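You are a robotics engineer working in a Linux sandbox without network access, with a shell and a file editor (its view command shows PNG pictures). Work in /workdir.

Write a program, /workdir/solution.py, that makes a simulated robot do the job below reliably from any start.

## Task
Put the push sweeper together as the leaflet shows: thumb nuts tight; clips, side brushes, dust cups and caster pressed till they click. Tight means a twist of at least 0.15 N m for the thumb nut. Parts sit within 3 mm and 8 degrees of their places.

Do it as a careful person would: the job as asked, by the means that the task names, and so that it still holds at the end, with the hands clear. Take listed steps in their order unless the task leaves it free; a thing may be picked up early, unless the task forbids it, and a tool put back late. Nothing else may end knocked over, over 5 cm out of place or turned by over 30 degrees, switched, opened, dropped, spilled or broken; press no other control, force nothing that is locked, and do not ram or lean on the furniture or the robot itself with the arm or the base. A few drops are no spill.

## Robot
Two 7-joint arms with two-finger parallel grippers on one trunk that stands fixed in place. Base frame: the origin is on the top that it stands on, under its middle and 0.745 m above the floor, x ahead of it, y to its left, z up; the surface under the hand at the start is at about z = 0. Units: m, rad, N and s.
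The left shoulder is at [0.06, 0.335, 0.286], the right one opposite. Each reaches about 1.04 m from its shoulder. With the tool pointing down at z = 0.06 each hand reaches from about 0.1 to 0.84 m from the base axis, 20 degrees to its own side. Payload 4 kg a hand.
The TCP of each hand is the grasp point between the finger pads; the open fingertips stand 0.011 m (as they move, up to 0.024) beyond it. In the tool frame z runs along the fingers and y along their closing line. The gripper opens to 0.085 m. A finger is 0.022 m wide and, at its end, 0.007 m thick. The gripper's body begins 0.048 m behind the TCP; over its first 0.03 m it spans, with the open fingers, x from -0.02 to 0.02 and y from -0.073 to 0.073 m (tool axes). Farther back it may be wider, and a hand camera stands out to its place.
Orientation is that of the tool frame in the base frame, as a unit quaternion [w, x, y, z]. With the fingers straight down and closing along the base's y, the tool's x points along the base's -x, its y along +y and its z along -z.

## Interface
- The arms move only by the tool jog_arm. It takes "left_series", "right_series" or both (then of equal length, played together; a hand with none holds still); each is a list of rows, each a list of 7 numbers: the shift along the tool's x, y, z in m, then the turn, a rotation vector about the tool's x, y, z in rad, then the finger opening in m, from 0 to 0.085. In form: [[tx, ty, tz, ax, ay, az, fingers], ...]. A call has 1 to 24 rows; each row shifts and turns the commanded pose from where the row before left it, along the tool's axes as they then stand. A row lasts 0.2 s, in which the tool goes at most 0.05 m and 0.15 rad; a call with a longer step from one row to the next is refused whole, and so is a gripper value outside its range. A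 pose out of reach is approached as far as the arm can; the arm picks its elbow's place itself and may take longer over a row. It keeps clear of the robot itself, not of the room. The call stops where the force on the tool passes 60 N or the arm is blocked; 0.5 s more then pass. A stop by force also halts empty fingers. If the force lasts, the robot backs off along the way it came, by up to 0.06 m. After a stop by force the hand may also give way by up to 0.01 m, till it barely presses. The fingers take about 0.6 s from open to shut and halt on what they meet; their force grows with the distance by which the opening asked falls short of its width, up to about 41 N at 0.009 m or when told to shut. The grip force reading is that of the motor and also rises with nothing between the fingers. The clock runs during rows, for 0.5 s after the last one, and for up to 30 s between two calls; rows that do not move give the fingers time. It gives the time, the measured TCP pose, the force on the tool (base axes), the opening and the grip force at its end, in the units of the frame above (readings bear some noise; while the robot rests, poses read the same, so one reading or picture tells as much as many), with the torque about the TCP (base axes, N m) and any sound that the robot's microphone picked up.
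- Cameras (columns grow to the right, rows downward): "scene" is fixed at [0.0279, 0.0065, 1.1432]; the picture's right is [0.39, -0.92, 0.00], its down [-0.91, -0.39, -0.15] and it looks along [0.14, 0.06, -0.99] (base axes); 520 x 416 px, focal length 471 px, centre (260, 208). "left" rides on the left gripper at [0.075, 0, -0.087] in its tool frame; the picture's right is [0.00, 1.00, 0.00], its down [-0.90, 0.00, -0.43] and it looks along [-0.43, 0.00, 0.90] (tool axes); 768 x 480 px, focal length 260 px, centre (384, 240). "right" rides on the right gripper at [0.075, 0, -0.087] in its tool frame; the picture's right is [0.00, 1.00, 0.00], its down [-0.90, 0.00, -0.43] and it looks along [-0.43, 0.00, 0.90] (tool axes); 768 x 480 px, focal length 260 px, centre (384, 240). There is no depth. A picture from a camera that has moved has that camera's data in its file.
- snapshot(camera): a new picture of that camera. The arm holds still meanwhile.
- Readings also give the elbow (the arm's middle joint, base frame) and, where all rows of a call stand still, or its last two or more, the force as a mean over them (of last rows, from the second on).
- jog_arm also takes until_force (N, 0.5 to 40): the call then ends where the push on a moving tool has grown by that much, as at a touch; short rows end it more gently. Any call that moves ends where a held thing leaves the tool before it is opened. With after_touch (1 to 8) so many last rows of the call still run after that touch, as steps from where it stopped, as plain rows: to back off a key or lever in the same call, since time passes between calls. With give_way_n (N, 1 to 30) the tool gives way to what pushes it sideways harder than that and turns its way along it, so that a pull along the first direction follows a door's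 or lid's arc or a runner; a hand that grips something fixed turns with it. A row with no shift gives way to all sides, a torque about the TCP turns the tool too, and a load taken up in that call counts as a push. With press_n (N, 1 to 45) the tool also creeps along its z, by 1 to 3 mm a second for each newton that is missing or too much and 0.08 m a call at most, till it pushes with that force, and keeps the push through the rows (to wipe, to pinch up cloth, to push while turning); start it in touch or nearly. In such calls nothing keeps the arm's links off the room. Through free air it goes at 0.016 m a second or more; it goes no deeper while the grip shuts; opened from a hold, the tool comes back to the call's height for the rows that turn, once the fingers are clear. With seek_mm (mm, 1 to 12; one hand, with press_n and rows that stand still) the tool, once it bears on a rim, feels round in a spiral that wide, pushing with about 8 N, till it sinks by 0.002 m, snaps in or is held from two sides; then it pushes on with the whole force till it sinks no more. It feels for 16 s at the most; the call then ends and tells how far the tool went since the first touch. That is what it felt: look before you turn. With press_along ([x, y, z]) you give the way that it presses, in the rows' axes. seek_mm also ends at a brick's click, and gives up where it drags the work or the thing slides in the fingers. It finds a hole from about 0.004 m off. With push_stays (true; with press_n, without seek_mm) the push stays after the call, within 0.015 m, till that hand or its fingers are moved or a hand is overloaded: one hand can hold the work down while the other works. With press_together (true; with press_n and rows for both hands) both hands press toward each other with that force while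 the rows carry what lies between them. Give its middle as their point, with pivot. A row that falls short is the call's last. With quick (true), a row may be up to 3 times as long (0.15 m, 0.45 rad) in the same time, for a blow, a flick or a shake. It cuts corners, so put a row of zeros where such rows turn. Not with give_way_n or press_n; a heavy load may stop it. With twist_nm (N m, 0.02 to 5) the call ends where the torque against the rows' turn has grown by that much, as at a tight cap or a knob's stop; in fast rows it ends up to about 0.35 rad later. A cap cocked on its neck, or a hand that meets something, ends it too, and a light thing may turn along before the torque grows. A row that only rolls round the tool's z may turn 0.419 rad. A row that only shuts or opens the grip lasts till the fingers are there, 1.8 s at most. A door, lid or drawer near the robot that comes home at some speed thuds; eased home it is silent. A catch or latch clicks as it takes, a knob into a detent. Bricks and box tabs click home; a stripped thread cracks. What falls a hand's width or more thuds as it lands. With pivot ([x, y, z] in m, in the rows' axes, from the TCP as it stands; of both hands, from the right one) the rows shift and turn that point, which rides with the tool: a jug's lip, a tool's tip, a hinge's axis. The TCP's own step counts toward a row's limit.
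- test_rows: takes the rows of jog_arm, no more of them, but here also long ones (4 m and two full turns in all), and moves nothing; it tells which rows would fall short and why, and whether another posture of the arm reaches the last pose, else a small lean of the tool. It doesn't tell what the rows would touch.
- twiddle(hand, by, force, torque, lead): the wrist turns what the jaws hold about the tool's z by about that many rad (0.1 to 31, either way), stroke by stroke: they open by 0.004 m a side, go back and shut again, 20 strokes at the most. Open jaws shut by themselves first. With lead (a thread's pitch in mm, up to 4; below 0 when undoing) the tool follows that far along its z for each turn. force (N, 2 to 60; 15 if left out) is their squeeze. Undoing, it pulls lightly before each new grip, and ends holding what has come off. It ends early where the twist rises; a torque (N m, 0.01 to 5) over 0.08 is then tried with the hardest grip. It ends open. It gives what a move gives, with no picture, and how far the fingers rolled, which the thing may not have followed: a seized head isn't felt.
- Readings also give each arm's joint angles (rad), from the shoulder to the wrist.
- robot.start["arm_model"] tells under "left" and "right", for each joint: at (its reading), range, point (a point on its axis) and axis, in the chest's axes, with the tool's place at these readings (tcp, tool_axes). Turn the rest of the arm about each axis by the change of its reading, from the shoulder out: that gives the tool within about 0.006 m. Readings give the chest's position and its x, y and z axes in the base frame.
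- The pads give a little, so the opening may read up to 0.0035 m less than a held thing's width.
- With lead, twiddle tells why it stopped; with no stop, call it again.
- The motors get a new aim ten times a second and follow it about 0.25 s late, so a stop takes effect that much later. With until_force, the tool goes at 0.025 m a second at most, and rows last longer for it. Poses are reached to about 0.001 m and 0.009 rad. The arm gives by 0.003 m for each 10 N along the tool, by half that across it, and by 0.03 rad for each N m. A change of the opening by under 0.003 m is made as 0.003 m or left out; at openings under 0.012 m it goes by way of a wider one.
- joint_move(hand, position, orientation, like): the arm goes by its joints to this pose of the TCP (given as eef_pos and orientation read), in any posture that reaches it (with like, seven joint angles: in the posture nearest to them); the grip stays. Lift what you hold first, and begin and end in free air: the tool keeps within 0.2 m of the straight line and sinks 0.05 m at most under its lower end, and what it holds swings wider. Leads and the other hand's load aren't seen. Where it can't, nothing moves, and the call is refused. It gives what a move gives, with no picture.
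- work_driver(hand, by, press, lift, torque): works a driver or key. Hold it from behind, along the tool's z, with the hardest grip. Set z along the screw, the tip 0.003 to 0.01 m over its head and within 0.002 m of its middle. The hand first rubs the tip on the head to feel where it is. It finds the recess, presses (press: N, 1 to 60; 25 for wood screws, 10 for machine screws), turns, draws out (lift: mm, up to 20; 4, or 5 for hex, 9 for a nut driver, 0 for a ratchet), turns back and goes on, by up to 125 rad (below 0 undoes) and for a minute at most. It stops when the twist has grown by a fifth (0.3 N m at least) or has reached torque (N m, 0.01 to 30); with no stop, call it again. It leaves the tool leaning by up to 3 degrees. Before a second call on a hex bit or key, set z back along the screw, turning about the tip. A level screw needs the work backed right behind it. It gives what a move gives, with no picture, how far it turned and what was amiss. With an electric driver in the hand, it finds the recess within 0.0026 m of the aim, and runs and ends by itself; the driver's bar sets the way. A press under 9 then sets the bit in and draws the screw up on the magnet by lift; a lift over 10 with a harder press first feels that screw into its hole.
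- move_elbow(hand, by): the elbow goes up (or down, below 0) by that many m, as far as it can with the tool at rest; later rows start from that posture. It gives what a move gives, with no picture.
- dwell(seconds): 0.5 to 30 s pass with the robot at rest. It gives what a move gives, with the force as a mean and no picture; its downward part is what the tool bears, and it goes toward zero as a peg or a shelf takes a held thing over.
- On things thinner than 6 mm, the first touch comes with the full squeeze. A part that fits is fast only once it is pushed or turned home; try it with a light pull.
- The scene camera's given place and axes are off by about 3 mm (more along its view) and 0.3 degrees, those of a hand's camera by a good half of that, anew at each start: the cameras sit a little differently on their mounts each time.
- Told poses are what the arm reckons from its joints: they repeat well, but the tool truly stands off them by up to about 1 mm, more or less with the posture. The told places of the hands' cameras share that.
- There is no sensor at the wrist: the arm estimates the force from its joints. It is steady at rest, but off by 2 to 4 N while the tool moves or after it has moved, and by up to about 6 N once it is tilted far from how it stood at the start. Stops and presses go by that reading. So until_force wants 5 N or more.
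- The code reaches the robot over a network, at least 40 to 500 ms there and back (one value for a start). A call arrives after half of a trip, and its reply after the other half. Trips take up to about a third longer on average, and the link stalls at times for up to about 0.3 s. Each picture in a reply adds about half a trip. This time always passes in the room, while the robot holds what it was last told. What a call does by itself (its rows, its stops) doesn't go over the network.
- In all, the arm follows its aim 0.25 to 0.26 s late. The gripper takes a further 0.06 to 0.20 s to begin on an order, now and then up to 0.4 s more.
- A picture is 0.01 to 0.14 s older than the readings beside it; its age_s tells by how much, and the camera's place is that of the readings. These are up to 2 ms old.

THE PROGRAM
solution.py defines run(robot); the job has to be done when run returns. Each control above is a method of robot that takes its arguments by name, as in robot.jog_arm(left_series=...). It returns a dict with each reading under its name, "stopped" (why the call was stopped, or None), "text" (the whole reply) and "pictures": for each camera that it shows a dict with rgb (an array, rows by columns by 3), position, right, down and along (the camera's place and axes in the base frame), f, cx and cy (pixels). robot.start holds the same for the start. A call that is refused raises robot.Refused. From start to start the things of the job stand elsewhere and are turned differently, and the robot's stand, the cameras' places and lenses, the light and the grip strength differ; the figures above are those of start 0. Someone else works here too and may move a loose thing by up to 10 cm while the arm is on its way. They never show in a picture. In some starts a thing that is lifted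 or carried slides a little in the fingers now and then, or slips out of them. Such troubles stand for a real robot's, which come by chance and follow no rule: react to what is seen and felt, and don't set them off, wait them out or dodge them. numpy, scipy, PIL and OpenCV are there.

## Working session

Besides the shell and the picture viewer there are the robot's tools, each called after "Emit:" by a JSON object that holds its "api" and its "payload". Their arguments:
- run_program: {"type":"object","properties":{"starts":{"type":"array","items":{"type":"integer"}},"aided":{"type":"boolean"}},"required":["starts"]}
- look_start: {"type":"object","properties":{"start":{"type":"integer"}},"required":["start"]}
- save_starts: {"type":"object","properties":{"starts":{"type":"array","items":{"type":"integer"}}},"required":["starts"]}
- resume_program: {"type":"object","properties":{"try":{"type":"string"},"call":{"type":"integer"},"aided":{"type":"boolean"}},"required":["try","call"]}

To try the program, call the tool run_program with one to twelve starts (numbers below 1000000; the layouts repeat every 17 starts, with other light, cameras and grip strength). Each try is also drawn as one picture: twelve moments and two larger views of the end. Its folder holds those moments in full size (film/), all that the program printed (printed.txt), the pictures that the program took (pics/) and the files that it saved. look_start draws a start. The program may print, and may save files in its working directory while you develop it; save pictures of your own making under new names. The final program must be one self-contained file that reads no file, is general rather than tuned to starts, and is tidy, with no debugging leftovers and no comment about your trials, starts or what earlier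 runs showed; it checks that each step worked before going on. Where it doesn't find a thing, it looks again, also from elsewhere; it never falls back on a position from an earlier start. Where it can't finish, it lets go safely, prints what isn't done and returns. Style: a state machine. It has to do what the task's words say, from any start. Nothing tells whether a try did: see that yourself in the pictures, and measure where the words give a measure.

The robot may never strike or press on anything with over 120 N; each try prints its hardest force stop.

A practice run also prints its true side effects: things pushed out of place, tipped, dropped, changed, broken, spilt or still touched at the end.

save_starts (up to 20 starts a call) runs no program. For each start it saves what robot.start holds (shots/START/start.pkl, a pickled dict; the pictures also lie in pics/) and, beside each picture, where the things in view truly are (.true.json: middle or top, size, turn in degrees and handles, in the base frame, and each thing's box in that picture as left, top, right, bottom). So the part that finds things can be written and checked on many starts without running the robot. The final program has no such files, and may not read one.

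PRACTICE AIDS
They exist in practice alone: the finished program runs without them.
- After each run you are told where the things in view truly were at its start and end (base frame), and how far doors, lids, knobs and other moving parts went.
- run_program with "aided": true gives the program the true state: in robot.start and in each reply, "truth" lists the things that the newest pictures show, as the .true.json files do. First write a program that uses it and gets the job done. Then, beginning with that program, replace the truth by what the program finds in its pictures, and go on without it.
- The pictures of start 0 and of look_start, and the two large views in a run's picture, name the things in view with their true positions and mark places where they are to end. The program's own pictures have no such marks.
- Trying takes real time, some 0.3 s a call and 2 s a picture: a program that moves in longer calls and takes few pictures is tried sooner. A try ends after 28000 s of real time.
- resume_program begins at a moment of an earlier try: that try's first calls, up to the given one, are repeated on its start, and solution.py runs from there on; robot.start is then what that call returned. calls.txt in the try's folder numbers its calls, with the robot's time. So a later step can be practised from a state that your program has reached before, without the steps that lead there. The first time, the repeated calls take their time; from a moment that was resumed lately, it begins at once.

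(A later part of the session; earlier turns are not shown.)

View /workdir/v/a.png

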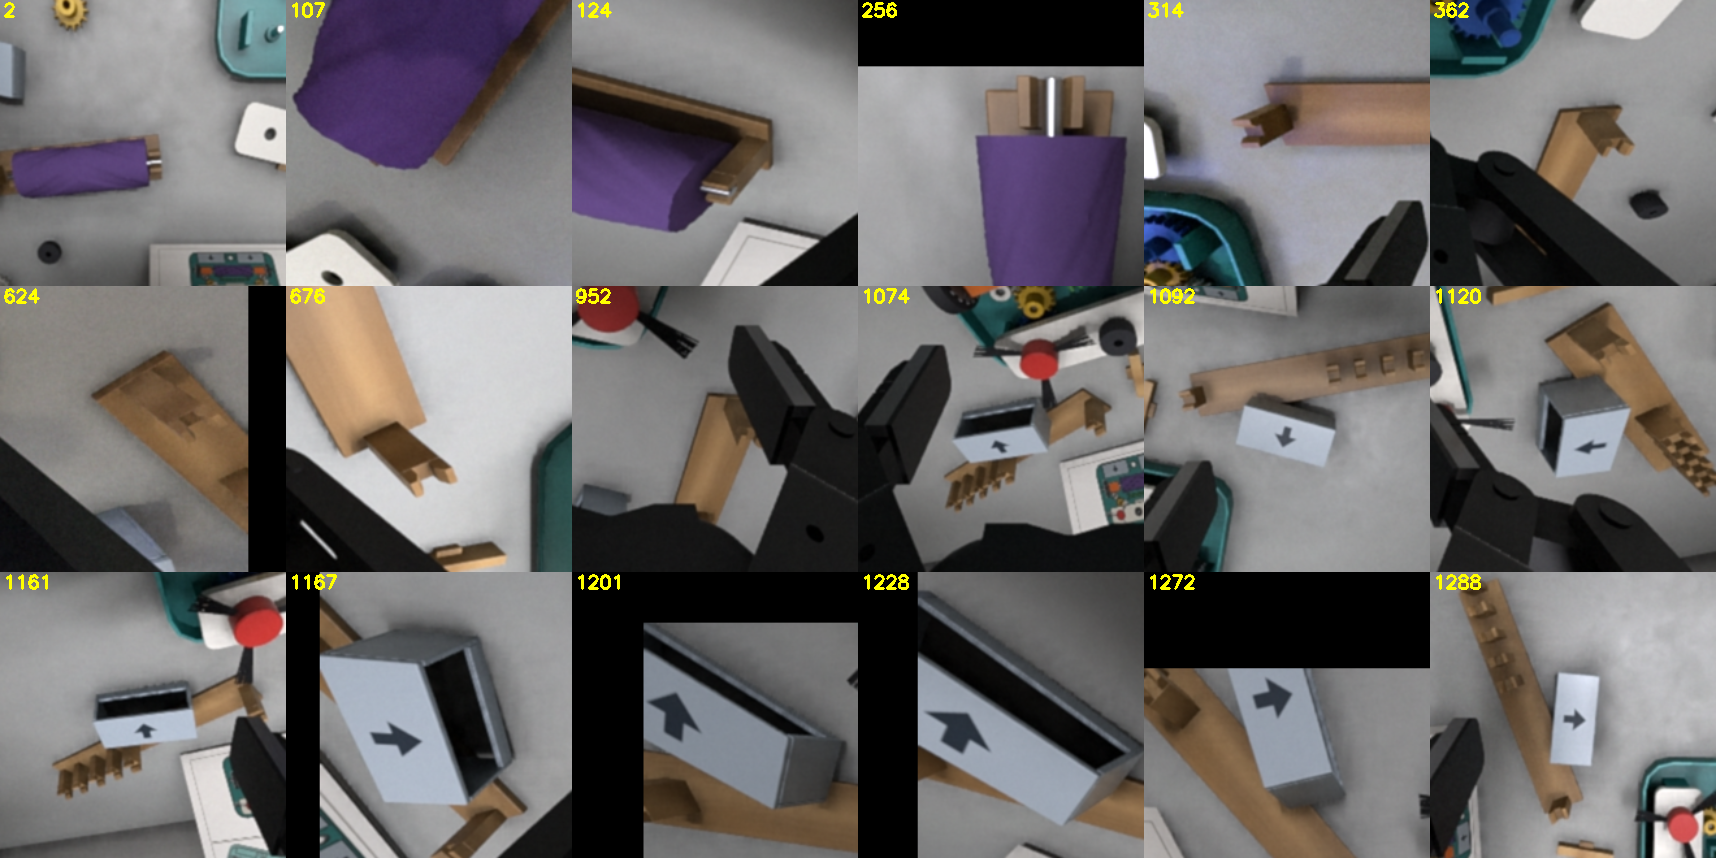

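```bash
cd /workdir; wc -l src/*; cat src/a_head.py src/f_kinds.py
```

```text
    97 src/a_head.py
   163 src/b_solids.py
    97 src/c_shapes.py
   124 src/d_robot.py
   342 src/e_views.py
   231 src/f_kinds.py
   308 src/g_finder.py
   437 src/h_motion.py
   239 src/i_plan.py
   262 src/j_scout.py
   584 src/k_job.py
  2884 total
"""Assembles the push sweeper, step by step as its leaflet shows.

The hands' cameras find the shell and the parts by fitting their shapes to the pictures (Scout). For each part an arm
and a grasp are chosen, with a stop on the table where it has to be turned over or change hands (Planner). The state
machine (Job) takes it, feels it into its place, presses it till it clicks or screws it tight, and checks that it sits
before it goes on to the next one.
"""
import itertools
import math
import re
from contextlib import suppress
from dataclasses import dataclass, field, replace
from enum import Enum, auto
from functools import lru_cache, partial

import cv2
import numpy as np
from scipy.sparse.csgraph import dijkstra
from scipy.spatial import ConvexHull, QhullError
from scipy.spatial.transform import Rotation

MM = 0.001
DEG = math.pi / 180
EX, EY, EZ = np.eye(3)
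DOWN = np.diag([-1.0, 1.0, -1.0])


# ---------------------------------------------------------------- rigid motions

def turn(vector):
    """The rotation matrix of a rotation vector."""
    return cv2.Rodrigues(np.asarray(vector, float))[0]


def turn_of(matrix):
    """The rotation vector of a rotation matrix or of a frame."""
    return Rotation.from_matrix(matrix[:3, :3]).as_rotvec()


def pose(place=(0, 0, 0), axes=np.eye(3)):
    result = np.eye(4)
    result[:3, :3], result[:3, 3] = axes, place
    return result


def spun(vector):
    return pose(axes=turn(vector))


def flat_pose(x, y, yaw, z=0.0):
    return pose((x, y, z), turn(EZ * yaw))


def inverse(frame):
    return pose(-frame[:3, :3].T @ frame[:3, 3], frame[:3, :3].T)


def apply(frame, points):
    return np.asarray(points, float) @ frame[:3, :3].T + frame[:3, 3]


def shifted(frame, by):
    return pose(frame[:3, 3] + by, frame[:3, :3])


def nudged(frame, step, about):
    """The frame shifted by step[:3] and turned by step[3:] about a point."""
    spin = turn(step[3:])
    return pose(about + spin @ (frame[:3, 3] - about) + step[:3], spin @ frame[:3, :3])


def yaw_of(frame):
    return math.atan2(frame[1, 0], frame[0, 0])


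def norm(vector):
    return np.sqrt(np.einsum("...i,...i", vector, vector))


def unit(vector):
    return vector / (norm(vector)[..., None] + 1e-12)


def arc(cosine):
    return np.arccos(np.clip(cosine, -1, 1))


def angle_between(a, b):
    return arc(unit(a) @ unit(b))


def aligning(a, b):
    """The least rotation that takes the direction a to the direction b."""
    axis = np.cross(a, b)
    if norm(axis) < 1e-9:
        axis = np.cross(a, EX if abs(unit(a)[0]) < 0.9 else EY)
    return turn(unit(axis) * angle_between(a, b))


# ---------------------------------------------------------------- the kinds of part

def both_sides(x, y, z):
    return [pose(np.array([x, side * y, z]) * MM) for side in (1, -1)]


def in_the_middle(x, z):
    return [pose(np.array([x, 0, z]) * MM)]


def spins_about(axis, degrees):
    return np.array([spun(axis * angle * DEG) for angle in degrees])


ROUND = spins_about(EZ, range(0, 360, 15))
END_FOR_END = spins_about(EZ, (0, 180))
EITHER_FACE = np.vstack([END_FOR_END, END_FOR_END @ spun(EY * math.pi)])
ONE_WAY = spins_about(EZ, (0,))
ROLLING = np.vstack([spins_about(EY, range(0, 360, 10)) @ spin for spin in END_FOR_END])
UPRIGHT, OVERTURNED, ON_SIDE, ON_END = -EZ, EZ, EX, EY
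GEAR_DOWNS = ([EX + 0.55 * EZ], [OVERTURNED])
TILTS = (0, 10, -10, 20, -20, 30, -30, 45, -45)


@dataclass
class Grasps:
    """Frames of the tool in a part's frame, and the part's width between the pads in each."""
    frames: np.ndarray
    widths: np.ndarray

    def __add__(self, other):
        return Grasps(np.vstack([self.frames, other.frames]), np.r_[self.widths, other.widths])

    def __getitem__(self, rows):
        return Grasps(self.frames[rows], self.widths[rows])


def from_above(width, level, tilts=TILTS, spots=(0,), yaws=(90,)):
    """Grasps in which the pads reach down to a level (mm) and close along y, turned by a yaw."""
    frames = []
    for yaw, spot, tilt in itertools.product(yaws, spots, np.multiply(tilts, DEG)):
        aside = np.clip(15 * math.sin(tilt), -10, 10)
        touch = pose(np.array([spot, 0, level + abs(math.sin(tilt)) * (11 - abs(aside))]) * MM, turn(EY * tilt) @ DOWN)
        frames.append(spun(EZ * yaw * DEG) @ touch @ pose((aside * MM, 0, -tip_reach(width * MM))))
    return Grasps(np.array(frames), np.full(len(frames), width * MM))


def from_all_round(width, axes, points):
    """Grasps that close along one of the axes, with the ends of the pads on one of the points (mm)."""
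    frames = [pose(np.multiply(point, MM), aligning(EY, axis)) @ spin
              @ pose((aside * MM, 0, depth * MM - tip_reach(width * MM)))
              for axis, point, spin in itertools.product(axes, points, spins_about(EY, range(0, 360, 15)))
              for aside, depth in itertools.product((-7, -3.5, 0, 3.5, 7), (3.5, 7))]
    return Grasps(np.array(frames), np.full(len(frames), width * MM))


@dataclass(eq=False)
class Kind:
    """How a part looks, how it is held, and where and how it goes into the shell."""
    name: str
    shape: Shape
    places: list                # its frames in the finished shell
    entry: float                # how far above its place it first meets the shell
    tint: tuple                 # log of red and of blue over green
    shade: tuple                # the range of the log of its brightness over the table's
    period: float               # the turn about its z after which it looks the same
    spins: np.ndarray           # the turns of it that make no difference to its place
    downs: tuple                # the other sides on which it can rest: one trip away from upright, and two
    grasps: Grasps              # to fit it with
    pinches: Grasps             # to take it up with, however it lies
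    rights_itself: int = 0      # from how many degrees it falls back upright
    clicks: bool = False
    threaded: bool = False
    meshes: bool = False        # its teeth may come to stand on those of its neighbour
    perch: float = None         # the height of its frame on the stand that it comes on
    stand: Shape = None
    painted: slice = field(default_factory=lambda: slice(None))     # the solids that have its colour
    doubt: float = None         # the score that other things reach as such a part
    nearly_in: float = None     # the height over its place below which nothing can have caught it
    rests: list = field(init=False)     # its frames when it lies on the table
    trips: list = field(init=False)     # how many it takes to set it upright from each of them

    def __post_init__(self):
        self.doubt = self.doubt or (0.4 if self.is_grey else 0.3)
        self.nearly_in = self.nearly_in or self.entry / 2
        facets = ConvexHull(self.shape.corners).equations
        self.rests, self.trips = [], []
        for trips, downs in enumerate([[UPRIGHT], *self.downs]):
            for down in downs:
                *normal, offset = facets[np.argmax(facets[:, :3] @ unit(down))]
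                self.rests.append(pose((0, 0, -offset), aligning(np.array(normal), -EZ)))
                self.trips.append(trips)

    @property
    def likenesses(self):
        """The turns about its z after which it looks the same."""
        return spins_about(EZ, np.arange(0, 359, self.period / DEG or 1))

    @property
    def headroom(self):
        """How far above its place it may stand, to count as seated or be driven home from there."""
        return self.entry + 2 * MM if self.threaded else 6.5 * MM if self.clicks else 2.7 * MM

    @property
    def is_long(self):
        return self.shape.radius > 0.048

    @property
    def is_grey(self):
        return norm(np.array(self.tint)) < 0.2

    @property
    def is_dark(self):
        return self.shade[1] < 0


@dataclass(eq=False)
class Part(Thing):
    kind: Kind
    fitted: bool = False
    score: float = 0.0          # in the view that gave its frame
    seen_from: float = math.inf
    evidence: float = 0.0       # gathered over all the views of it
    eyes: tuple = ()            # the places from which it has been seen
    studied: bool = False       # its frame comes from several views at once
    askew: bool = False         # it lies on other things, not in one of its rests

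    @property
    def is_sure(self):
        return self.studied or self.evidence >= 0.38

    @property
    def is_at_table_height(self):
        """It has been seen from places so far apart that it can't be something on the floor in line with them."""
        return len(self.eyes) > 1 and self.score > 0.6 and norm(np.ptp(self.eyes, axis=0)) > 0.12

    @property
    def trust(self):
        return (self.score - 0.3) / math.sqrt(max(self.seen_from, 0.3))

    @property
    def lean(self):
        return arc((self.frame @ self.kind.spins)[:, 2, 2].max())

    @property
    def is_upright(self):
        return self.lean < (15 if self.askew else 8) * DEG

    def overlaps(self, other):
        return min(self.distance(other.centre[None])[0], other.distance(self.centre[None])[0]) < 3 * MM or (
            norm(self.centre - other.centre) < 0.015)

    def offset_from(self, frame):
        """The shift of its middle from that in another frame, and the least turn that makes a difference."""
        turns = np.sum((self.frame @ self.kind.spins)[:, :3, :3] * frame[:3, :3], (1, 2))
        return norm(self.centre - apply(frame, self.shape.centre)), arc((turns.max() - 1) / 2)

    def height_over(self, place):
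        """How far it stands above a place, or None if it is aside or aslant."""
        shift, twist = self.centre - apply(place, self.shape.centre), self.offset_from(place)[1]
        axis = 1 if self.kind.spins is ROLLING else 2
        lean = arc(abs(self.frame[:3, axis] @ place[:3, axis]))
        return shift[2] if norm(shift[:2]) < 2.7 * MM and lean < 7 * DEG and twist < 12 * DEG else None

    def move_to(self, frame):
        """Takes that one of the frame's likenesses which is nearest to its own."""
        frames = frame @ self.kind.likenesses
        self.frame = frames[np.sum(frames[:, :3, :3] * self.frame[:3, :3], (1, 2)).argmax()]

    @property
    def stand(self):
        """The stand on which it lies, if any."""
        kind, frame = self.kind, self.frame
        if kind.perch and self.is_upright and not self.askew and abs(frame[2, 3] - kind.perch) < 2.5 * MM:
            return Thing(kind.stand, flat_pose(*frame[:2, 3], math.atan2(-frame[0, 1], frame[1, 1])))
        return None


def gear_kind(name, teeth, radius, x, y, tint, shade, shaft=None):
    return Kind(name, gear_shape(teeth, radius, shaft), both_sides(x, y, 11), 16 * MM, tint, shade, math.tau / teeth,
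                ROUND, GEAR_DOWNS[:1 if shaft else 2], from_above(14, 10),
                from_all_round(14, [EX], [(0, 0, 16)]) + from_all_round(2 * radius + 6, [EX], [(0, 0, 4)]),
                30, meshes=True)


SMALL_GEAR = gear_kind("small gear", 12, 9.8, 6, 90, (0.01, -0.02), (-0.45, 0.45))
MIDDLE_GEAR = gear_kind("middle gear", 14, 11.8, 28.4, 76, (0.19, -0.7), (-1, 0.3))
LARGE_GEAR = gear_kind("large gear", 20, 17.7, 61.1, 86.5, (-0.24, 0.43), (-1.2, 0.2), shaft=38)
COMB = Kind(
    "comb", comb_shape(), in_the_middle(15.75, 4.2), 16 * MM, (-0.35, -0.34), (-1.4, 0), 180 * DEG,
    END_FOR_END, ([ON_END], [ON_SIDE]), from_above(10, 6),
    from_all_round(10, [EX], [(0, y, 18) for y in (-34, 0, 34)]) + from_all_round(37, [EZ, -EZ], [(3, 0, 18.5)]))
ROLLER = Kind(
    "roller", roller_shape(), in_the_middle(-19, 31.1), 9 * MM, (0.23, 0.47), (-1, 0.2), 180 * DEG,
    ROLLING, (), from_above(43, -5, TILTS[:7], (-30, 30)),
    from_above(43, -5, TILTS, (-45, -15, 15, 45)), perch=0.033, stand=cradle_shape(85, 63, 75))
WHEEL = Kind(
    "wheel", wheel_shape(), both_sides(-19, 112.25, 31.1), 32 * MM, (0, 0.06), (-2.8, -0.45), 180 * DEG,
    ROLLING, ([EY - 0.4 * EZ],), from_above(14, 9, (0,), yaws=(0,)),
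    from_above(14, 9, (0,), yaws=(0,)) + from_all_round(52, [EX], [(0, 0, 0)]),
    perch=0.033, stand=cradle_shape(28, 8.5, 15.5))
CLIP = Kind(
    "clip", clip_shape(), both_sides(-19, 85.5, 29), 8.2 * MM, (0.52, -0.48), (-0.9, 0.4), 180 * DEG,
    END_FOR_END, ([ON_SIDE, ON_END], [OVERTURNED]), from_above(26.6, 5),
    from_all_round(26.6, [EX], [(0, 0, 10), (0, 10, 10), (0, -10, 10)]) + from_all_round(34, [EY], [(0, 0, 13.5)]),
    20, clicks=True, doubt=0.58)
COVER = Kind(
    "cover", cover_shape(), in_the_middle(61.1, 34.5), 17.5 * MM, (0.01, -0.01), (0.15, 0.9), 180 * DEG,
    EITHER_FACE, (), from_above(46, -5) + from_above(46, -1.5, (0, 10, -10)),
    from_above(46, -1.5, TILTS[:7], (-30, 0, 30)) + from_all_round(6, [EZ], [(12, y, 0) for y in (-10, 10)]),
    70, perch=0.013, stand=Shape([box(-32, 32, -70, 70, 0, 3)]), doubt=0.5)
NUT = Kind(
    "thumb nut", nut_shape(), both_sides(61.1, 27, 37.5), 8.2 * MM, (-0.02, 0.1), (-2.8, -0.3), 0,
    ROUND, ([ON_SIDE], [OVERTURNED]), from_above(25.2, 3, (0,)), from_all_round(25.2, [EX], [(0, 0, 11)]), 20,
    threaded=True)
BRUSH = Kind(
    "side brush", brush_shape(), both_sides(61.1, 86.5, 39), 10 * MM, (0.83, -0.02), (-1.3, 0.2), 120 * DEG,
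    ROUND, ([OVERTURNED],), from_above(27.8, 3, spots=(-7, 7)),
    from_all_round(27.8, [EX], [(0, 0, 4), (0, 0, 11)]), 90, clicks=True, painted=slice(1))
CASTER = Kind(
    "caster", caster_shape(), in_the_middle(-69, 30), 9 * MM, (0, 0.01), (-0.7, 0.15), 0,
    ROUND, ([ON_SIDE],), from_above(23, 3), from_all_round(23, [EX], [(0, 0, 14)]), 10, clicks=True)
CUP = Kind(
    "dust cup", cup_shape(), both_sides(-69.1, 64.45, 4.2), 16 * MM, (-0.05, 0.06), (-0.7, 0.5), 360 * DEG,
    ONE_WAY, ([ON_END, -ON_END], [OVERTURNED, ON_SIDE, -ON_SIDE]),
    from_above(40, 28.5, TILTS[:7], (-9, 9), (90, -90)),
    from_all_round(40, [EX, -EX], [(0, 0, 29), (0, 0, 5)]) + from_all_round(34, [EZ, -EZ], [(0, 0, 17)]),
    20, clicks=True, nearly_in=3.1 * MM)
KINDS = (SMALL_GEAR, MIDDLE_GEAR, LARGE_GEAR, COMB, ROLLER, WHEEL, CLIP, COVER, NUT, BRUSH, CASTER, CUP)
```

```bash
cd /workdir; cat src/j_scout.py
```

```text
# ---------------------------------------------------------------- keeping track of what is on the table

SEEN_IN_PASSING = leeway((10, 10, 0.7), (0.25, 0.25, 10))
ELBOW_ROOM, LEAST_ROOM = 0.105, 0.06


class Scout:
    """Looks round with the hands' cameras and keeps the room's list of things up to date."""

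    def __init__(self, room, arms):
        self.room, self.arms = room, arms
        self.cells = table_grid(0.03)[0]
        self.unseen = np.zeros(len(self.cells))
        self.surroundings = ELBOW_ROOM
        self.dismissed, self.has_lost_shell = [], False

    def stake_out(self, thing, radius):
        """A thing shows that there is room about it and table under it."""
        room, is_part = self.room, isinstance(thing, Part)
        room.widen(thing.centre if is_part else thing.corners, radius)
        if not is_part or thing.is_at_table_height:
            room.on_table = np.vstack([room.on_table, thing.corners[::7, :2]])

    # ---- what one view tells

    def track_shell(self, view, others=()):
        """Fits the shell to the view, as far as that shows it."""
        shell, hiding = self.room.shell, self.room.fitted + list(others)
        shell = shell.at(flat_pose(*shell.frame[:2, 3], yaw_of(shell.frame)))
        share = view.shows(apply(shell.frame, SHELL.points[::20]), others).mean()
        if share < 0.05:
            return

        def fitted_from(frame):
            return fit_shell(view, frame, self.room.contents, SEEN_IN_PASSING, others)

        frame, agreement = fitted_from(shell.frame)
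        if agreement < 0.55 and share > 0.15:
            fingers = apply(view.told @ inverse(CAMERA), np.zeros(3))
            moved, better = max((fitted_from(sweep(view, shell, np.arange(-15, 15.1, 1.5) * DEG, 19, hiding, about))
                                 for about in (shell.centre, fingers)), key=lambda result: result[1])
            frame, agreement = (moved, better) if better > agreement + 0.05 else (frame, agreement)
        dbg('  shell', round(share, 2), round(agreement, 2), off(frame, shell.frame)) if agreement < 0.55 or norm(frame - shell.frame)[:3].max() > 0.02 else 0
        if agreement > 0.42:
            self.room.shell = shell.at(frame)
        elif share > 0.15:
            self.has_lost_shell = True
            raise Setback("the shell doesn't show where it should be")

    def find_shell_again(self):
        """Looks for the shell from higher up, round about where it last was."""
        room, views = self.room, []
        probes = room.shell.centre + lattice((0.24, 0.24, 0), 0.04)

        def merit(viewpoint):
            novelty = min([norm(view.eye - viewpoint.eye) for view in views] + [0.2])
            return viewpoint.shows(probes).mean() * novelty

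        for _ in range(4):
            views.append(self.best_view(
                self.arms, lambda arm: arm.postures_about(room.shell.centre, 700, (0, 0.15), (0.2, 0.3), 0.3), merit))
            frame, agreement = find_shell(views, room.contents, room.fixtures())
            dbg('  found shell', round(agreement, 2), off(frame, room.shell.frame))
            if agreement > 0.45:
                room.shell, self.has_lost_shell, self.dismissed = Thing(SHELL, frame), False, []
                return self.stake_out(room.shell, LEAST_ROOM)
        raise Setback("the shell is not to be found")

    def notice(self, view, held=()):
        """Takes in all that a view shows; gives the score of each part that is in it."""
        room = self.room
        self.track_shell(view, held)
        finder = Finder(view, [Thing(SHELL_BULK, room.shell.frame), *held], room.wanted)
        scores = {}
        for sighting in filter(self.is_likely, finder.parts(room.loose)):
            part = self.take_in(sighting, view.eye)
            if part:
                scores[part] = sighting.score
        for part in room.loose:
            if part not in scores and finder.misses(part):
                dbg('  missed', part.kind.name, part.centre, round(part.evidence, 2))
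                room.parts.remove(part)
            elif part in scores and part.is_sure:
                self.stake_out(part, self.surroundings)
        self.unseen[self.covered_by(view)] *= 0.1
        dbg('  notice', [f'{p.kind.name[:7]}{s:.2f}' + '^' * (not p.is_upright) for p, s in scores.items()])
        return scores

    def is_likely(self, part):
        foot = part.centre[None] * (1, 1, 0) + EZ * MM
        things = self.room.fixtures() + [arm.chain.column() for arm in self.arms]
        return all(thing.distance(foot)[0] > 0 for thing in things + self.room.stands * (not part.kind.perch))

    def take_in(self, new, eye):
        """Merges a sighting with what is known to lie there; gives the part that it stands for, if any."""
        rivals = [old for old in self.room.loose if old.overlaps(new)]
        part = max((old for old in rivals if old.kind is new.kind), key=lambda old: old.trust, default=new)
        if any(old is not part and (old.studied or old.trust + 0.3 * old.evidence > new.trust + 0.3 * part.evidence)
               for old in rivals):
            return None
        self.room.parts = [old for old in self.room.parts if old not in rivals] + [part]
        if all(norm(eye - other) > 0.03 for other in part.eyes):
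            part.evidence = min(part.evidence + max(new.score - new.kind.doubt, 0), 1)
            part.eyes += (eye,)
        shift, twist = part.offset_from(new.frame)
        is_near = new.seen_from < 0.3
        if part.studied and not (is_near and shift > 7 * MM and new.score > new.kind.doubt + 0.15):
            return part
        if twist > 25 * DEG and 0.7 * part.trust < new.trust < part.trust / 0.7:
            part.evidence = min(part.evidence, 0.3)
        if is_near or new.trust > part.trust:
            part.move_to(new.frame)
            part.score, part.seen_from, part.studied, part.askew = new.score, new.seen_from, False, False
        return part

    # ---- looking for things

    def covered_by(self, viewpoint):
        """The cells of the table that a camera sees well."""
        distances = norm(self.cells - viewpoint.eye)
        seen = (distances < 0.5) & (viewpoint.eye[2] > 0.6 * distances) & (self.unseen > 0)
        seen[seen] = viewpoint.shows(self.cells[seen], [Thing(SHELL_BULK, self.room.shell.frame)], 0.015)
        return seen

    def doubt(self, around, spread):
        """Marks the table about a point as wanting a look."""
        cells, room = self.cells, self.room
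        near = np.min([norm((cells - arm.chain.shoulder)[:, :2]) for arm in self.arms], 0) < 0.8
        free = np.all([thing.distance(cells + EZ * 0.01) > 0.01 for thing in room.fixtures() + room.clutter()], 0)
        before = apply(inverse(room.leaflet.frame), cells)[:, 0] < 0.2
        want = np.exp(-(norm((cells - around)[:, :2]) / spread) ** 2) * near * free * before
        self.unseen = np.maximum(self.unseen, want * (want > 0.1))

    def best_view(self, arms, draw, merit):
        """Takes a picture from the best of the postures that are drawn for these arms."""
        choices = []
        for arm in arms:
            postures, tools = draw(arm)
            free = norm((tools[:, :3, 3] - arm.other.chain.shoulder)[:, :2]) > 0.28
            free[free] = arm.margin(postures[free], with_other=False) > 0 if free.any() else []
            for posture, tool in zip(postures[free][:80], tools[free]):
                viewpoint = Viewpoint(tool @ CAMERA, arm.blockers(posture, tool, FULL_OPEN, with_other=False))
                effort = 0.4 * arm.parked + 0.03 * np.abs(posture - arm.posture).max()
                choices.append((merit(viewpoint) * (1 - effort), arm, tool))
        if not choices:
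            raise Setback("there is no room to take a look")
        _, arm, tool = max(choices, key=lambda choice: choice[0])
        arm.other.park([tool])
        arm.travel(tool)
        arm.open_wide()
        return arm.look()

    def look_round(self, arms=None):
        """Takes in the view that shows most of what has not been seen."""
        self.notice(self.best_view(
            arms or self.arms, lambda arm: arm.postures_about(arm.chain.shoulder, 1800, (0.15, 0.6), (0.2, 0.3), 0.5),
            lambda viewpoint: self.unseen @ self.covered_by(viewpoint)))

    def views_of(self, point, spread, count=3):
        """Near views of what lies about a point, from different sides."""
        probes, views = point + lattice((spread, spread, 0), spread / 2), []
        hiding = [thing for thing in self.room.obstacles() if thing.distance(point[None])[0] > 5 * MM]

        def merit(viewpoint):
            novelty = min([angle_between(view.eye - point, viewpoint.eye - point) for view in views] + [50 * DEG])
            steepness = min(unit(viewpoint.eye - point)[2], 0.85)
            shown = viewpoint.shows(probes, hiding, 6 * MM).mean()
            return (shown * steepness) ** 2 * (novelty + 0.1) / max(norm(viewpoint.eye - point), 0.19 + spread / 2)

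        for _ in range(count):
            views.append(self.best_view(
                self.arms, lambda arm: arm.postures_about(point, 700, (0, 0.22), (0.08, 0.18), 0.45), merit))
            self.track_shell(views[-1])
        return views

    def accept(self, part):
        """Enters a part that has been found in several views, unless it shows too poorly."""
        dbg('  located', part.kind.name, round(part.score, 2), part.centre, 'up', part.frame[2, :3], 'askew' * part.askew)
        if part.score < max(part.kind.doubt - 0.1, 0.3) or any(
                old.kind is part.kind and old.overlaps(part) for old in self.room.fitted):
            return False
        part.evidence = 0.5
        self.room.parts = [old for old in self.room.parts if old.fitted or old.studied or not old.overlaps(part)]
        self.room.parts.append(part)
        self.stake_out(part, self.surroundings)
        return True

    def study(self, part):
        """Settles from several sides what a part is, and how it lies."""
        room, kind = self.room, part.kind
        part.evidence = min(part.evidence, 0.3)
        self.dismissed.append(part)
        views = self.views_of(part.centre, 0.7 * part.shape.radius)
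        room.parts.remove(part)
        others = [thing for thing in room.obstacles() if thing.distance(part.centre[None], 0.15)[0] < 0.15]
        alike = [k for k in room.wanted if k is kind or {k, kind} == {SMALL_GEAR, CASTER}]
        found = max((Locator(k, views, others).at_rest(part.centre) for k in alike), key=lambda p: p.score)
        if found.score < 0.65 and any(thing.distance(found.corners).min() < 8 * MM for thing in others):
            leaning = Locator(kind, views, others).askew(part.centre + lattice((0.025, 0.025, 0.02), 4 * MM))
            found = leaning if leaning.score > found.score + 0.08 else found
        if self.accept(found):
            self.dismissed.remove(part)
        else:
            for view in views:
                self.notice(view)

    def rummage(self, kind, point, spread):
        """Looks for a part that may have come to lie on other things or in the shell."""
        point = point * (1, 1, 0) + EZ * 0.03
        views = self.views_of(point, 0.7 * spread, 4)
        doubtful = [part for part in self.room.loose if not part.is_sure]
        others = [thing for thing in self.room.obstacles()
                  if thing not in doubtful and thing.distance(point[None], 0.3)[0] < 2 * spread]
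        found = Locator(kind, views, others).askew(point + lattice((spread, spread, 0.025), 5 * MM))
        if not self.accept(found):
            for view in views:
                self.notice(view)

    def at_place(self, part, views):
        """The part as the views show it at or straight above the place where it is meant to be, or None."""
        kind, hiding = part.kind, self.room.fitted + [self.room.shell]
        half = min(kind.entry, 10 * MM) / 2
        raised = part.at(shifted(part.frame, EZ * (half - MM)))
        outlines = [Outline(view, raised, hiding) for view in views]
        spans = np.r_[0, 0, half + MM, 0, 0, min(kind.period / 2, 0.3) * (kind.spins is ROUND)]
        frames = [settle(outlines, part.at(start), leeway((0.5, 0.5, 3), (2, 2, 5)), reaches=(3, 2, 2))
                  for start in [part.frame] + [outline.search(raised, spans) for outline in outlines]]
        agreements = [np.mean([outline.agreement(frame) for outline in outlines]) for frame in frames]
        best = np.argmax(np.add(agreements, 0.03 * (np.arange(len(frames)) == 0)))
        found = replace(part, frame=frames[best], score=agreements[best], evidence=0.5, studied=True)
        dbg('  placed', kind.name, len(views), np.round(agreements, 2), off(found.frame, part.frame))
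        colouring = Locator(kind, views, hiding).colouring(found)
        dbg('  colour', len(colouring), round(colouring.mean(), 2))
        least = 0.7 if kind is COVER or len(colouring) > 15 and colouring.mean() < 0.25 else 0.4
        return found if found.score > least and found.height_over(part.frame) is not None else None

    def calibrate(self, arm):
        """Finds how the camera sits on its hand, by looking at the shell from all sides."""
        room, views = self.room, []
        for height, heading in ((0.16, 0), (0.1, 90), (0.16, 180), (0.1, 270)):
            tools = np.array([room.shell.frame @ flat_pose(x, y, (heading + off) * DEG) @ pose((0.02, 0, height), DOWN)
                              for x, y in ((0, 0), (0, 0.07), (0, -0.07), (0.07, 0), (-0.07, 0))
                              for off in (0, -20, 20, -40, 40)])
            postures, slack = arm.chain.solve(tools)
            usable = (slack > 0.1) & (arm.margin(postures, with_other=False) > 0)
            if usable.any():
                arm.other.park([tools[usable.argmax()]])
                arm.travel(tools[usable.argmax()])
                views.append(arm.look())
        if len(views) < 2:
            raise Setback(f"the {arm.side} hand can't get over the shell")
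        frame, mount = find_shell(views)[0], arm.mount
        for _ in range(2):
            mount, frame, agreement = calibrate(views, Thing(SHELL, frame), mount)
        dbg('calibrated', arm.side, len(views), (mount[:3, 3] / MM).round(2), (turn_of(mount) / MM).round(1), round(agreement, 2))
        room.shell = Thing(SHELL, frame)
        if agreement < 0.35:
            raise Setback(f"the {arm.side} camera's views of the shell don't agree")
        arm.mount, arm.calibrated = mount, True
        return views
```

```bash
cd /workdir; cat src/g_finder.py
```

```text
# ---------------------------------------------------------------- finding the parts

def disc(radius):
    return cv2.getStructuringElement(cv2.MORPH_ELLIPSE, (2 * radius + 1,) * 2)


def silhouette(view, thing, solids=slice(None)):
    """A window of the picture round a thing, and the pixels in it that these of its solids cover."""
    around = view.project(thing.corners)
    low = np.clip(around.min(0) - 9, 0, PICTURE_SIZE - 1).astype(int)
    high = np.clip(around.max(0) + 11, low + 1, PICTURE_SIZE).astype(int)
    mask = np.zeros((high - low)[::-1], np.uint8)
    for solid in thing.shape.solids[solids]:
        pixels = np.clip(np.round(view.project(apply(thing.frame, solid.corners))), -9999, 9999) - low
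        cv2.fillConvexPoly(mask, cv2.convexHull(np.int32(pixels)), 1)
    return np.s_[low[1]:high[1], low[0]:high[0]], mask


def paint_of(view, kind, shade):
    """The pixels that have about the colour of such a part."""
    if not kind.is_grey:
        hue = np.arctan2(view.tint[..., 1], view.tint[..., 0])
        return (norm(view.tint) > 0.19) & (np.abs(hue - math.atan2(*kind.tint[::-1])) < 16 * DEG)
    is_grey = norm(view.tint - np.multiply(kind.tint, kind.is_dark)) <= 0.19
    return is_grey & (shade > kind.shade[0]) & (shade < kind.shade[1])


def ends_match(view, caster):
    """1 if the caster's ball glints and its bore is dark, as far as they are in sight; less if not."""
    def brightness(points):
        return view.sample(view.bright, view.project(apply(caster.frame, points)))

    eye = apply(inverse(caster.frame), view.eye)
    ball = np.array([(*spot, z) for radius, z in ((6.5, 22), (4.5, 24.5), (2, 25.8)) for spot in circle(radius)]) * MM
    ball = ball[~caster.shape.hides(eye, ball, -MM)]
    bore, rim = (brightness(np.insert(circle(radius), 2, 0, 1) * MM) for radius in (2, 7.5))
    glint = np.ptp(brightness(ball)) if len(ball) > 20 else 1
    depth = np.median(rim) - bore.max() if unit(eye)[2] < -0.35 else 1
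    return np.interp(glint, (0.15, 0.45), (0.75, 1)) * np.interp(depth, (0, 0.15), (0.75, 1))


def ways_to_lie(kind):
    """Each rest of a part, with the yaws that tell its looks apart."""
    for rest in [pose((0, 0, kind.perch or 0))] * bool(kind.perch) + kind.rests:
        period = kind.period if abs(rest[2, 2]) > 0.99 else math.tau
        yield rest, np.arange(0, period + 1e-3, np.clip(2.5 * MM / kind.shape.radius, 2 * DEG, period / 4 + 1e-2))


class Finder:
    """Picks the parts that lie on the table out of one view: blobs of their colour give guesses, their edges decide."""

    def __init__(self, view, others, kinds=KINDS):
        self.view, self.others, self.kinds = view, others, kinds
        pixels = np.mgrid[2:PICTURE_SIZE[1]:4, 2:PICTURE_SIZE[0]:4].reshape(2, -1)[::-1].T
        ground = view.on_level(pixels, 0.005)
        near = norm(ground - view.eye) < min(0.75, 2.4 * view.eye[2])
        clear = (view.shows(ground, others, 3 * MM) & near).reshape(PICTURE_SIZE[::-1] // 4)
        self.clear = cv2.resize(np.uint8(clear), tuple(PICTURE_SIZE), interpolation=cv2.INTER_NEAREST) > 0
        self.free = self.clear.copy()
        coarse = np.uint8(np.clip(np.exp(view.bright[2::4, 2::4]) * 110, 1, 255))
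        coarse[~clear] = (np.indices(clear.shape).sum(0) % 2 * 255)[~clear]
        table = cv2.medianBlur(coarse, 2 * int(0.02 * view.focal / view.eye[2]) + 1)
        self.shade = view.bright - np.log(np.clip(cv2.resize(table, tuple(PICTURE_SIZE)), 10, 128) / 110)
        detail = cv2.GaussianBlur(self.shade, (0, 0), 0.8) - cv2.GaussianBlur(self.shade, (0, 0), 2.5)
        self.busy = np.abs(detail) > 0.035 + 0.5 * view.grain
        self.paints = {kind: paint_of(view, kind, self.shade) for kind in KINDS}
        grey, soft = norm(view.tint) <= 0.19, cv2.GaussianBlur(view.tint, (0, 0), 1.5)
        for kind in (NUT, WHEEL):           # darker than the shadows round about
            width = int(np.clip(1.6 * kind.shape.radius * view.focal / view.eye[2], 10, 60))
            around = cv2.morphologyEx(self.shade, cv2.MORPH_CLOSE, np.ones((2 * width + 1,) * 2, np.uint8))
            self.paints[kind] &= self.shade < np.minimum(around, 0) - 0.35
        blueness, brighter = soft[..., 1] - soft[..., 0], cv2.GaussianBlur(self.shade, (0, 0), 1.5) > 0.1
        self.paints[CUP] = (norm(view.tint) <= 0.26) & (blueness > 0.06)
        darkest = self.shade < -0.9, self.shade < -0.6
        self.cores = {CUP: (blueness > 0.1, brighter), NUT: darkest, WHEEL: darkest}
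        self.paints[SMALL_GEAR] = self.paints[CASTER] = grey & (
            cv2.morphologyEx(np.uint8(self.busy), cv2.MORPH_CLOSE, disc(3)) > 0)

    def guesses(self, kind):
        """The middle of each blob that has about the size of such a part, and how far from it to search (px)."""
        size = np.sort(np.ptp(np.vstack([solid.corners for solid in kind.shape.solids[kind.painted]]), axis=0))
        found = []
        for core in (*self.cores.get(kind, ()), True):
            paint = np.uint8(self.paints[kind] & self.free & core)
            _, _, stats, middles = cv2.connectedComponentsWithStats(cv2.morphologyEx(paint, cv2.MORPH_OPEN, disc(1)))
            for area, middle in zip(stats[1:, cv2.CC_STAT_AREA], middles[1:]):
                place = self.view.on_level(middle, 0.015)
                scale = self.view.focal / ((place - self.view.eye) @ self.view.frame[:3, 2])
                reach = int(np.clip(0.3 * size[2] * scale, 6, SWEEP_REACH))
                if 0.3 * size[0] * size[2] < area / scale ** 2 < 3.5 * size[1] * size[2] and all(
                        norm(middle - other) > 0.6 * reach for _, other, _ in found):
                    found.append((area / scale ** 2, middle, reach))
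        return [guess[1:] for guess in sorted(found, key=lambda guess: -guess[0])[:12]]

    def judged(self, part):
        """The part, fitted to the picture and given a score from 0 to 1."""
        view, kind = self.view, part.kind
        outline = Outline(view, part, self.others, 400)
        frame = settle([outline], part, ON_TABLE, reaches=(3, 2, 2))
        if kind.is_long and len(outline) >= 8 and abs(frame[2, 1]) < 0.3:
            slid = [frame @ pose(EY * by) for by in np.arange(-0.4, 0.4, 0.0125) * part.shape.radius]
            part = part.at(max(slid, key=outline.agreement))
            outline = Outline(view, part, self.others, 400)
            frame = settle([outline], part, ON_TABLE, reaches=(3, 2, 2))
        part = Part(kind.shape, frame, kind, seen_from=float(norm(part.centre - view.eye)))
        window, whole = silhouette(view, part)
        inside = (cv2.erode(silhouette(view, part, kind.painted)[1], disc(1)) > 0) & self.clear[window]
        ring = (cv2.dilate(whole, disc(8)) > cv2.dilate(whole, disc(4))) & self.free[window]
        if inside.sum() < 30 or ring.sum() < 30 or outline.share < 0.7:
            return part
        shade, tint = np.median(self.shade[window][inside]), np.median(view.tint[window][inside], 0)
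        paint = self.paints[kind][window] & (np.abs(self.shade[window] - shade) < (0.15 if kind is CUP else math.inf))
        crowding = (self.busy[window] | paint if kind.is_grey and kind is not CUP else paint)[ring].mean()
        part.score = outline.agreement(frame) * (1 - max(0, crowding - 0.15) * (0.5 if kind.perch else 1))
        shadow = min(np.median(self.shade[window][ring]), 0)
        part.score *= np.clip(1 + 4 * min(shade - shadow - kind.shade[0], kind.shade[1] - shade), 0, 1)
        if kind.is_grey:
            part.score *= np.clip(2 - norm(tint - kind.tint) / (0.15 if kind.is_dark else 0.07), 0, 1)
        else:
            part.score *= min(1, paint[inside].mean() / 0.75, norm(tint) / norm(np.array(kind.tint)) / 0.6)
        if kind in (ROLLER, WHEEL) and part.is_upright:
            red, blue = view.tint[window][ring].T
            on_wood = np.mean((red > 0.05) & (blue < -0.1)) > 0.08
            part.score *= 1 if on_wood == bool(part.stand) else 0.75
        part.score *= ends_match(view, part) if kind is CASTER else 1
        return part

    def best_at(self, kind, middle, reach):
        """The way in which such a part lies at this pixel, if it does."""
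        best = None
        for order, (rest, yaws) in enumerate(ways_to_lie(kind)):
            part = Part(kind.shape, rest, kind)
            part.frame = shifted(rest, self.view.on_level(middle, part.centre[2]) - part.centre)
            part = max((self.judged(part.at(sweep(self.view, part, some, reach, self.others)))
                        for some in np.array_split(yaws, 2 if yaws[-1] > 5 else 1)), key=lambda p: p.score)
            part.score *= 0.96 if order and kind is not CASTER else 1
            if best is None or part.score > best.score:
                best = part
            if (order or not kind.perch) and (best.score > 0.85 or best.score < 0.12 and kind.is_grey):
                break
        return best

    def misses(self, part):
        """Whether the part is not there, although the view shows its spot plainly."""
        view = self.view
        if part.askew or norm(part.centre - view.eye) > np.clip(part.seen_from, 0.35, 0.5):
            return False
        plain = (view.shows(part.corners[::5], self.others).mean() > 0.9
                 and view.sample(self.clear, view.project(part.centre)))
        if plain and part.is_sure:
            return refit(view, part, leeway((4, 4, 0), (0, 0, 4)), ON_TABLE, others=self.others)[1] < 0.27
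        return plain and self.judged(part).score < part.kind.doubt - 0.05

    def parts(self, known=()):
        """All the parts that the view shows; those that are known are also tried where they lay."""
        known = [part for part in known if not part.askew and self.view.shows(part.centre[None], self.others)[0]]
        found, candidates = [], []

        def accept(least):
            for part in sorted(candidates, key=lambda p: -p.score):
                window, whole = silhouette(self.view, part)
                if part.score > least and self.free[window][(whole > 0) & self.clear[window]].mean() > 0.5:
                    found.append(part)
                    self.free[window][cv2.dilate(whole, disc(3)) > 0] = False

        for kinds in ([k for k in KINDS if not k.is_grey], (COVER, CUP), (WHEEL,), (NUT, SMALL_GEAR, CASTER)):
            candidates += [self.judged(part) for part in known if part.kind in kinds]
            candidates += [self.best_at(kind, *guess) for kind in kinds if kind in self.kinds
                           for guess in self.guesses(kind)]
            accept(0.6 if kinds[0].is_grey else 0.45)
        accept(0.4)
        return found


def lattice(half, step):
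    """Offsets within half a box's size."""
    return np.stack(np.meshgrid(*[np.arange(-(h // step), h // step + 0.5) * step for h in half]), -1).reshape(-1, 3)


class Locator:
    """Finds one part in several views at once, where one view can't tell how it lies."""

    UNKNOWN = 0.3

    def __init__(self, kind, views, others):
        self.kind, self.views, self.others = kind, views, others
        self.paints = [self.paint_in(view) for view in views]
        self.chance = np.random.default_rng(0)
        body = Shape(kind.shape.solids[kind.painted])
        flesh = self.chance.uniform(body.low, body.high, (3000, 3))
        flesh = flesh[(body.distance(flesh) < -0.7 * MM)]
        self.flesh = flesh[:600][np.argsort(-norm(flesh[:600] - body.centre))[:400:5]]

    def paint_in(self, view):
        """1 where the picture has the part's colour and nothing known has it, 0 where it has another."""
        kind, is_pale = self.kind, self.kind.is_grey and not self.kind.is_dark
        shadow = 1.3 if kind is COVER else 0.4 * is_pale
        paint = np.float32(paint_of(view, kind, np.clip(np.mean(kind.shade), view.bright, view.bright + shadow)))
        alike = [part for part in self.others if isinstance(part, Part) and (
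            part.kind is kind or part.kind.is_grey and kind.is_grey
            and min(kind.shade[1], part.kind.shade[1]) > max(kind.shade[0] - shadow, part.kind.shade[0]))]
        telling = np.full(paint.shape, not is_pale)
        for thing in self.others:
            window, mask = silhouette(view, thing)
            telling[window] |= mask > 0
        for thing in alike:
            window, mask = silhouette(view, thing)
            telling[window] &= cv2.dilate(mask, disc(2)) == 0
        paint[~telling] *= self.UNKNOWN
        window, mask = silhouette(view, view.blockers[0])
        paint[window][cv2.dilate(mask, disc(3)) > 0] = self.UNKNOWN
        return paint

    def votes(self, points, paints):
        return np.mean([view.sample(paint, view.project(points)) for view, paint in zip(self.views, paints)], 0)

    def colouring(self, part):
        """For each point of the part that is in sight: whether it has the part's colour."""
        flesh = apply(part.frame, self.flesh)
        return np.concatenate([view.sample(paint, view.project(flesh[view.shows(flesh, self.others)])) > 0
                               for view, paint in zip(self.views, self.paints)] + [[False]])

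    def outlines(self, part, most):
        outlines = [Outline(view, part, self.others, most) for view in self.views]
        return [outline for outline in outlines if len(outline) >= 8]

    def slid(self, frame, offsets):
        """The frame, moved by the offset that brings its outlines nearest to edges, with a rough score."""
        part = Thing(self.kind.shape, frame)
        scores, shares = np.zeros(len(offsets)), 0.5
        for outline in self.outlines(part, 160):
            shifts = outline.view.project(part.centre + offsets) - outline.view.project(part.centre)
            scores += outline.share * outline.slid(frame, np.round(shifts).astype(int))
            shares += outline.share
        return scores.max() / shares, shifted(frame, offsets[scores.argmax()])

    def judged(self, frame, free):
        """The part, fitted to all the views from this frame and given a score from 0 to 1."""
        kind = self.kind
        part = Part(kind.shape, frame, kind, studied=True)
        part.frame = settle(self.outlines(part, 250), part, free, reaches=(5, 4, 3))
        if 0 < kind.period < math.pi:
            spins = spins_about(EZ, np.linspace(0, kind.period / DEG, 30 if kind is BRUSH else 5, endpoint=False))
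            part.frame = max((self.slid(part.frame @ spin, np.zeros((1, 3))) for spin in spins), key=lambda s: s[0])[1]
        part.frame = settle(self.outlines(part, 400), part, free, reaches=(3, 2, 2))
        outlines, flesh = self.outlines(part, 400), apply(part.frame, self.flesh)
        shares = np.array([outline.share for outline in outlines])
        if shares.sum() > 1:
            agreements = [outline.agreement(part.frame) * (ends_match(outline.view, part) if kind is CASTER else 1)
                          for outline in outlines]
            sunk = -min([thing.distance(flesh).min() for thing in self.others] + [part.corners[:, 2].min()])
            part.score = shares @ agreements / shares.sum() * min(1, self.colouring(part).mean() / 0.75)
            part.score *= np.interp(sunk, (1.5 * MM, 5 * MM), (1, 0.5))
            part.seen_from = min(norm(view.eye - part.centre) for view in self.views)
        return part

    def best_of(self, frames, offsets, free, count):
        trials = sorted((self.slid(frame, offsets) for frame in frames), key=lambda trial: -trial[0])[:count]
        return max((self.judged(frame, free) for _, frame in trials), key=lambda part: part.score)

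    def at_rest(self, near):
        """The part in one of its rests on the table, close to a point."""
        frames = [flat_pose(0, 0, yaw) @ rest for rest, yaws in ways_to_lie(self.kind) for yaw in yaws]
        frames = [shifted(frame, (near - apply(frame, self.kind.shape.centre)) * (1, 1, 0)) for frame in frames]
        return self.best_of(frames, lattice((0.0125, 0.0125, 0), MM), leeway((5, 5, 0.7), (0.5, 0.5, 10)), 10)

    def askew(self, cells):
        """The part in any pose, where its colour shows among these points."""
        votes, found = self.votes(cells, [cv2.GaussianBlur(paint, (0, 0), 4) for paint in self.paints]), []
        offsets, free = lattice((0.0045,) * 3, 1.5 * MM), leeway((5,) * 3, (15,) * 3)
        while not found or len(found) < 3 and votes.max() > 0.4 and max(part.score for part in found) < 0.6:
            peak = cells[votes.argmax()]
            votes[norm(cells - peak) < 0.025] = 0
            found.append(self.best_of(self.filling(peak), offsets, free, 20))
        part = max(found, key=lambda part: part.score)
        slides, rolls = [pose(EY * by * MM) for by in range(-45, 46, 3)], spins_about(EY, range(-20, 21, 4))
        for moves in (slides, rolls) * (2 if self.kind.is_long else 0):
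            part = max(part, self.best_of(part.frame @ moves, offsets, free, 4), key=lambda part: part.score)
        part.askew = True
        return part

    def filling(self, point):
        """Various frames in which the part holds this point and is covered by its colour in all the views."""
        paints, draw = [cv2.GaussianBlur(paint, (0, 0), 1.5) for paint in self.paints], self.chance
        flesh = self.flesh - self.kind.shape.centre

        def merit(axes, centres):
            points = flesh @ axes.transpose(0, 2, 1) + centres[:, None]
            return self.votes(points, paints).mean(1) + 30 * np.minimum(points[..., 2].min(1), 0)

        axes = Rotation.from_quat(draw.normal(size=(4000, 4))).as_matrix()
        levers = np.einsum("nij,nj->ni", axes, draw.choice(flesh, len(axes)))
        centres = point - levers * draw.uniform(size=(len(axes), 1))
        merits = merit(axes, centres)
        axes, centres, merits = (array[np.argsort(-merits)[:300]] for array in (axes, centres, merits))
        for scale in np.geomspace(4 * MM, 0.7 * MM, 40):
            turns = Rotation.from_rotvec(draw.normal(0, 0.6 * scale / self.kind.shape.radius, centres.shape))
            trial = turns.as_matrix() @ axes, centres + draw.normal(0, 0.6 * scale, centres.shape)
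            new = merit(*trial)
            better = new > merits
            axes[better], centres[better], merits[better] = trial[0][better], trial[1][better], new[better]
        frames, symmetry = [], self.kind.spins[:, :3, :3]
        for k in np.argsort(-merits):
            if len(frames) < 60 and all(np.sum((f[:3, :3] @ symmetry) * axes[k], (1, 2)).max() < 2.93 for f in frames):
                frames.append(pose(centres[k] - axes[k] @ self.kind.shape.centre, axes[k]))
        return frames
```

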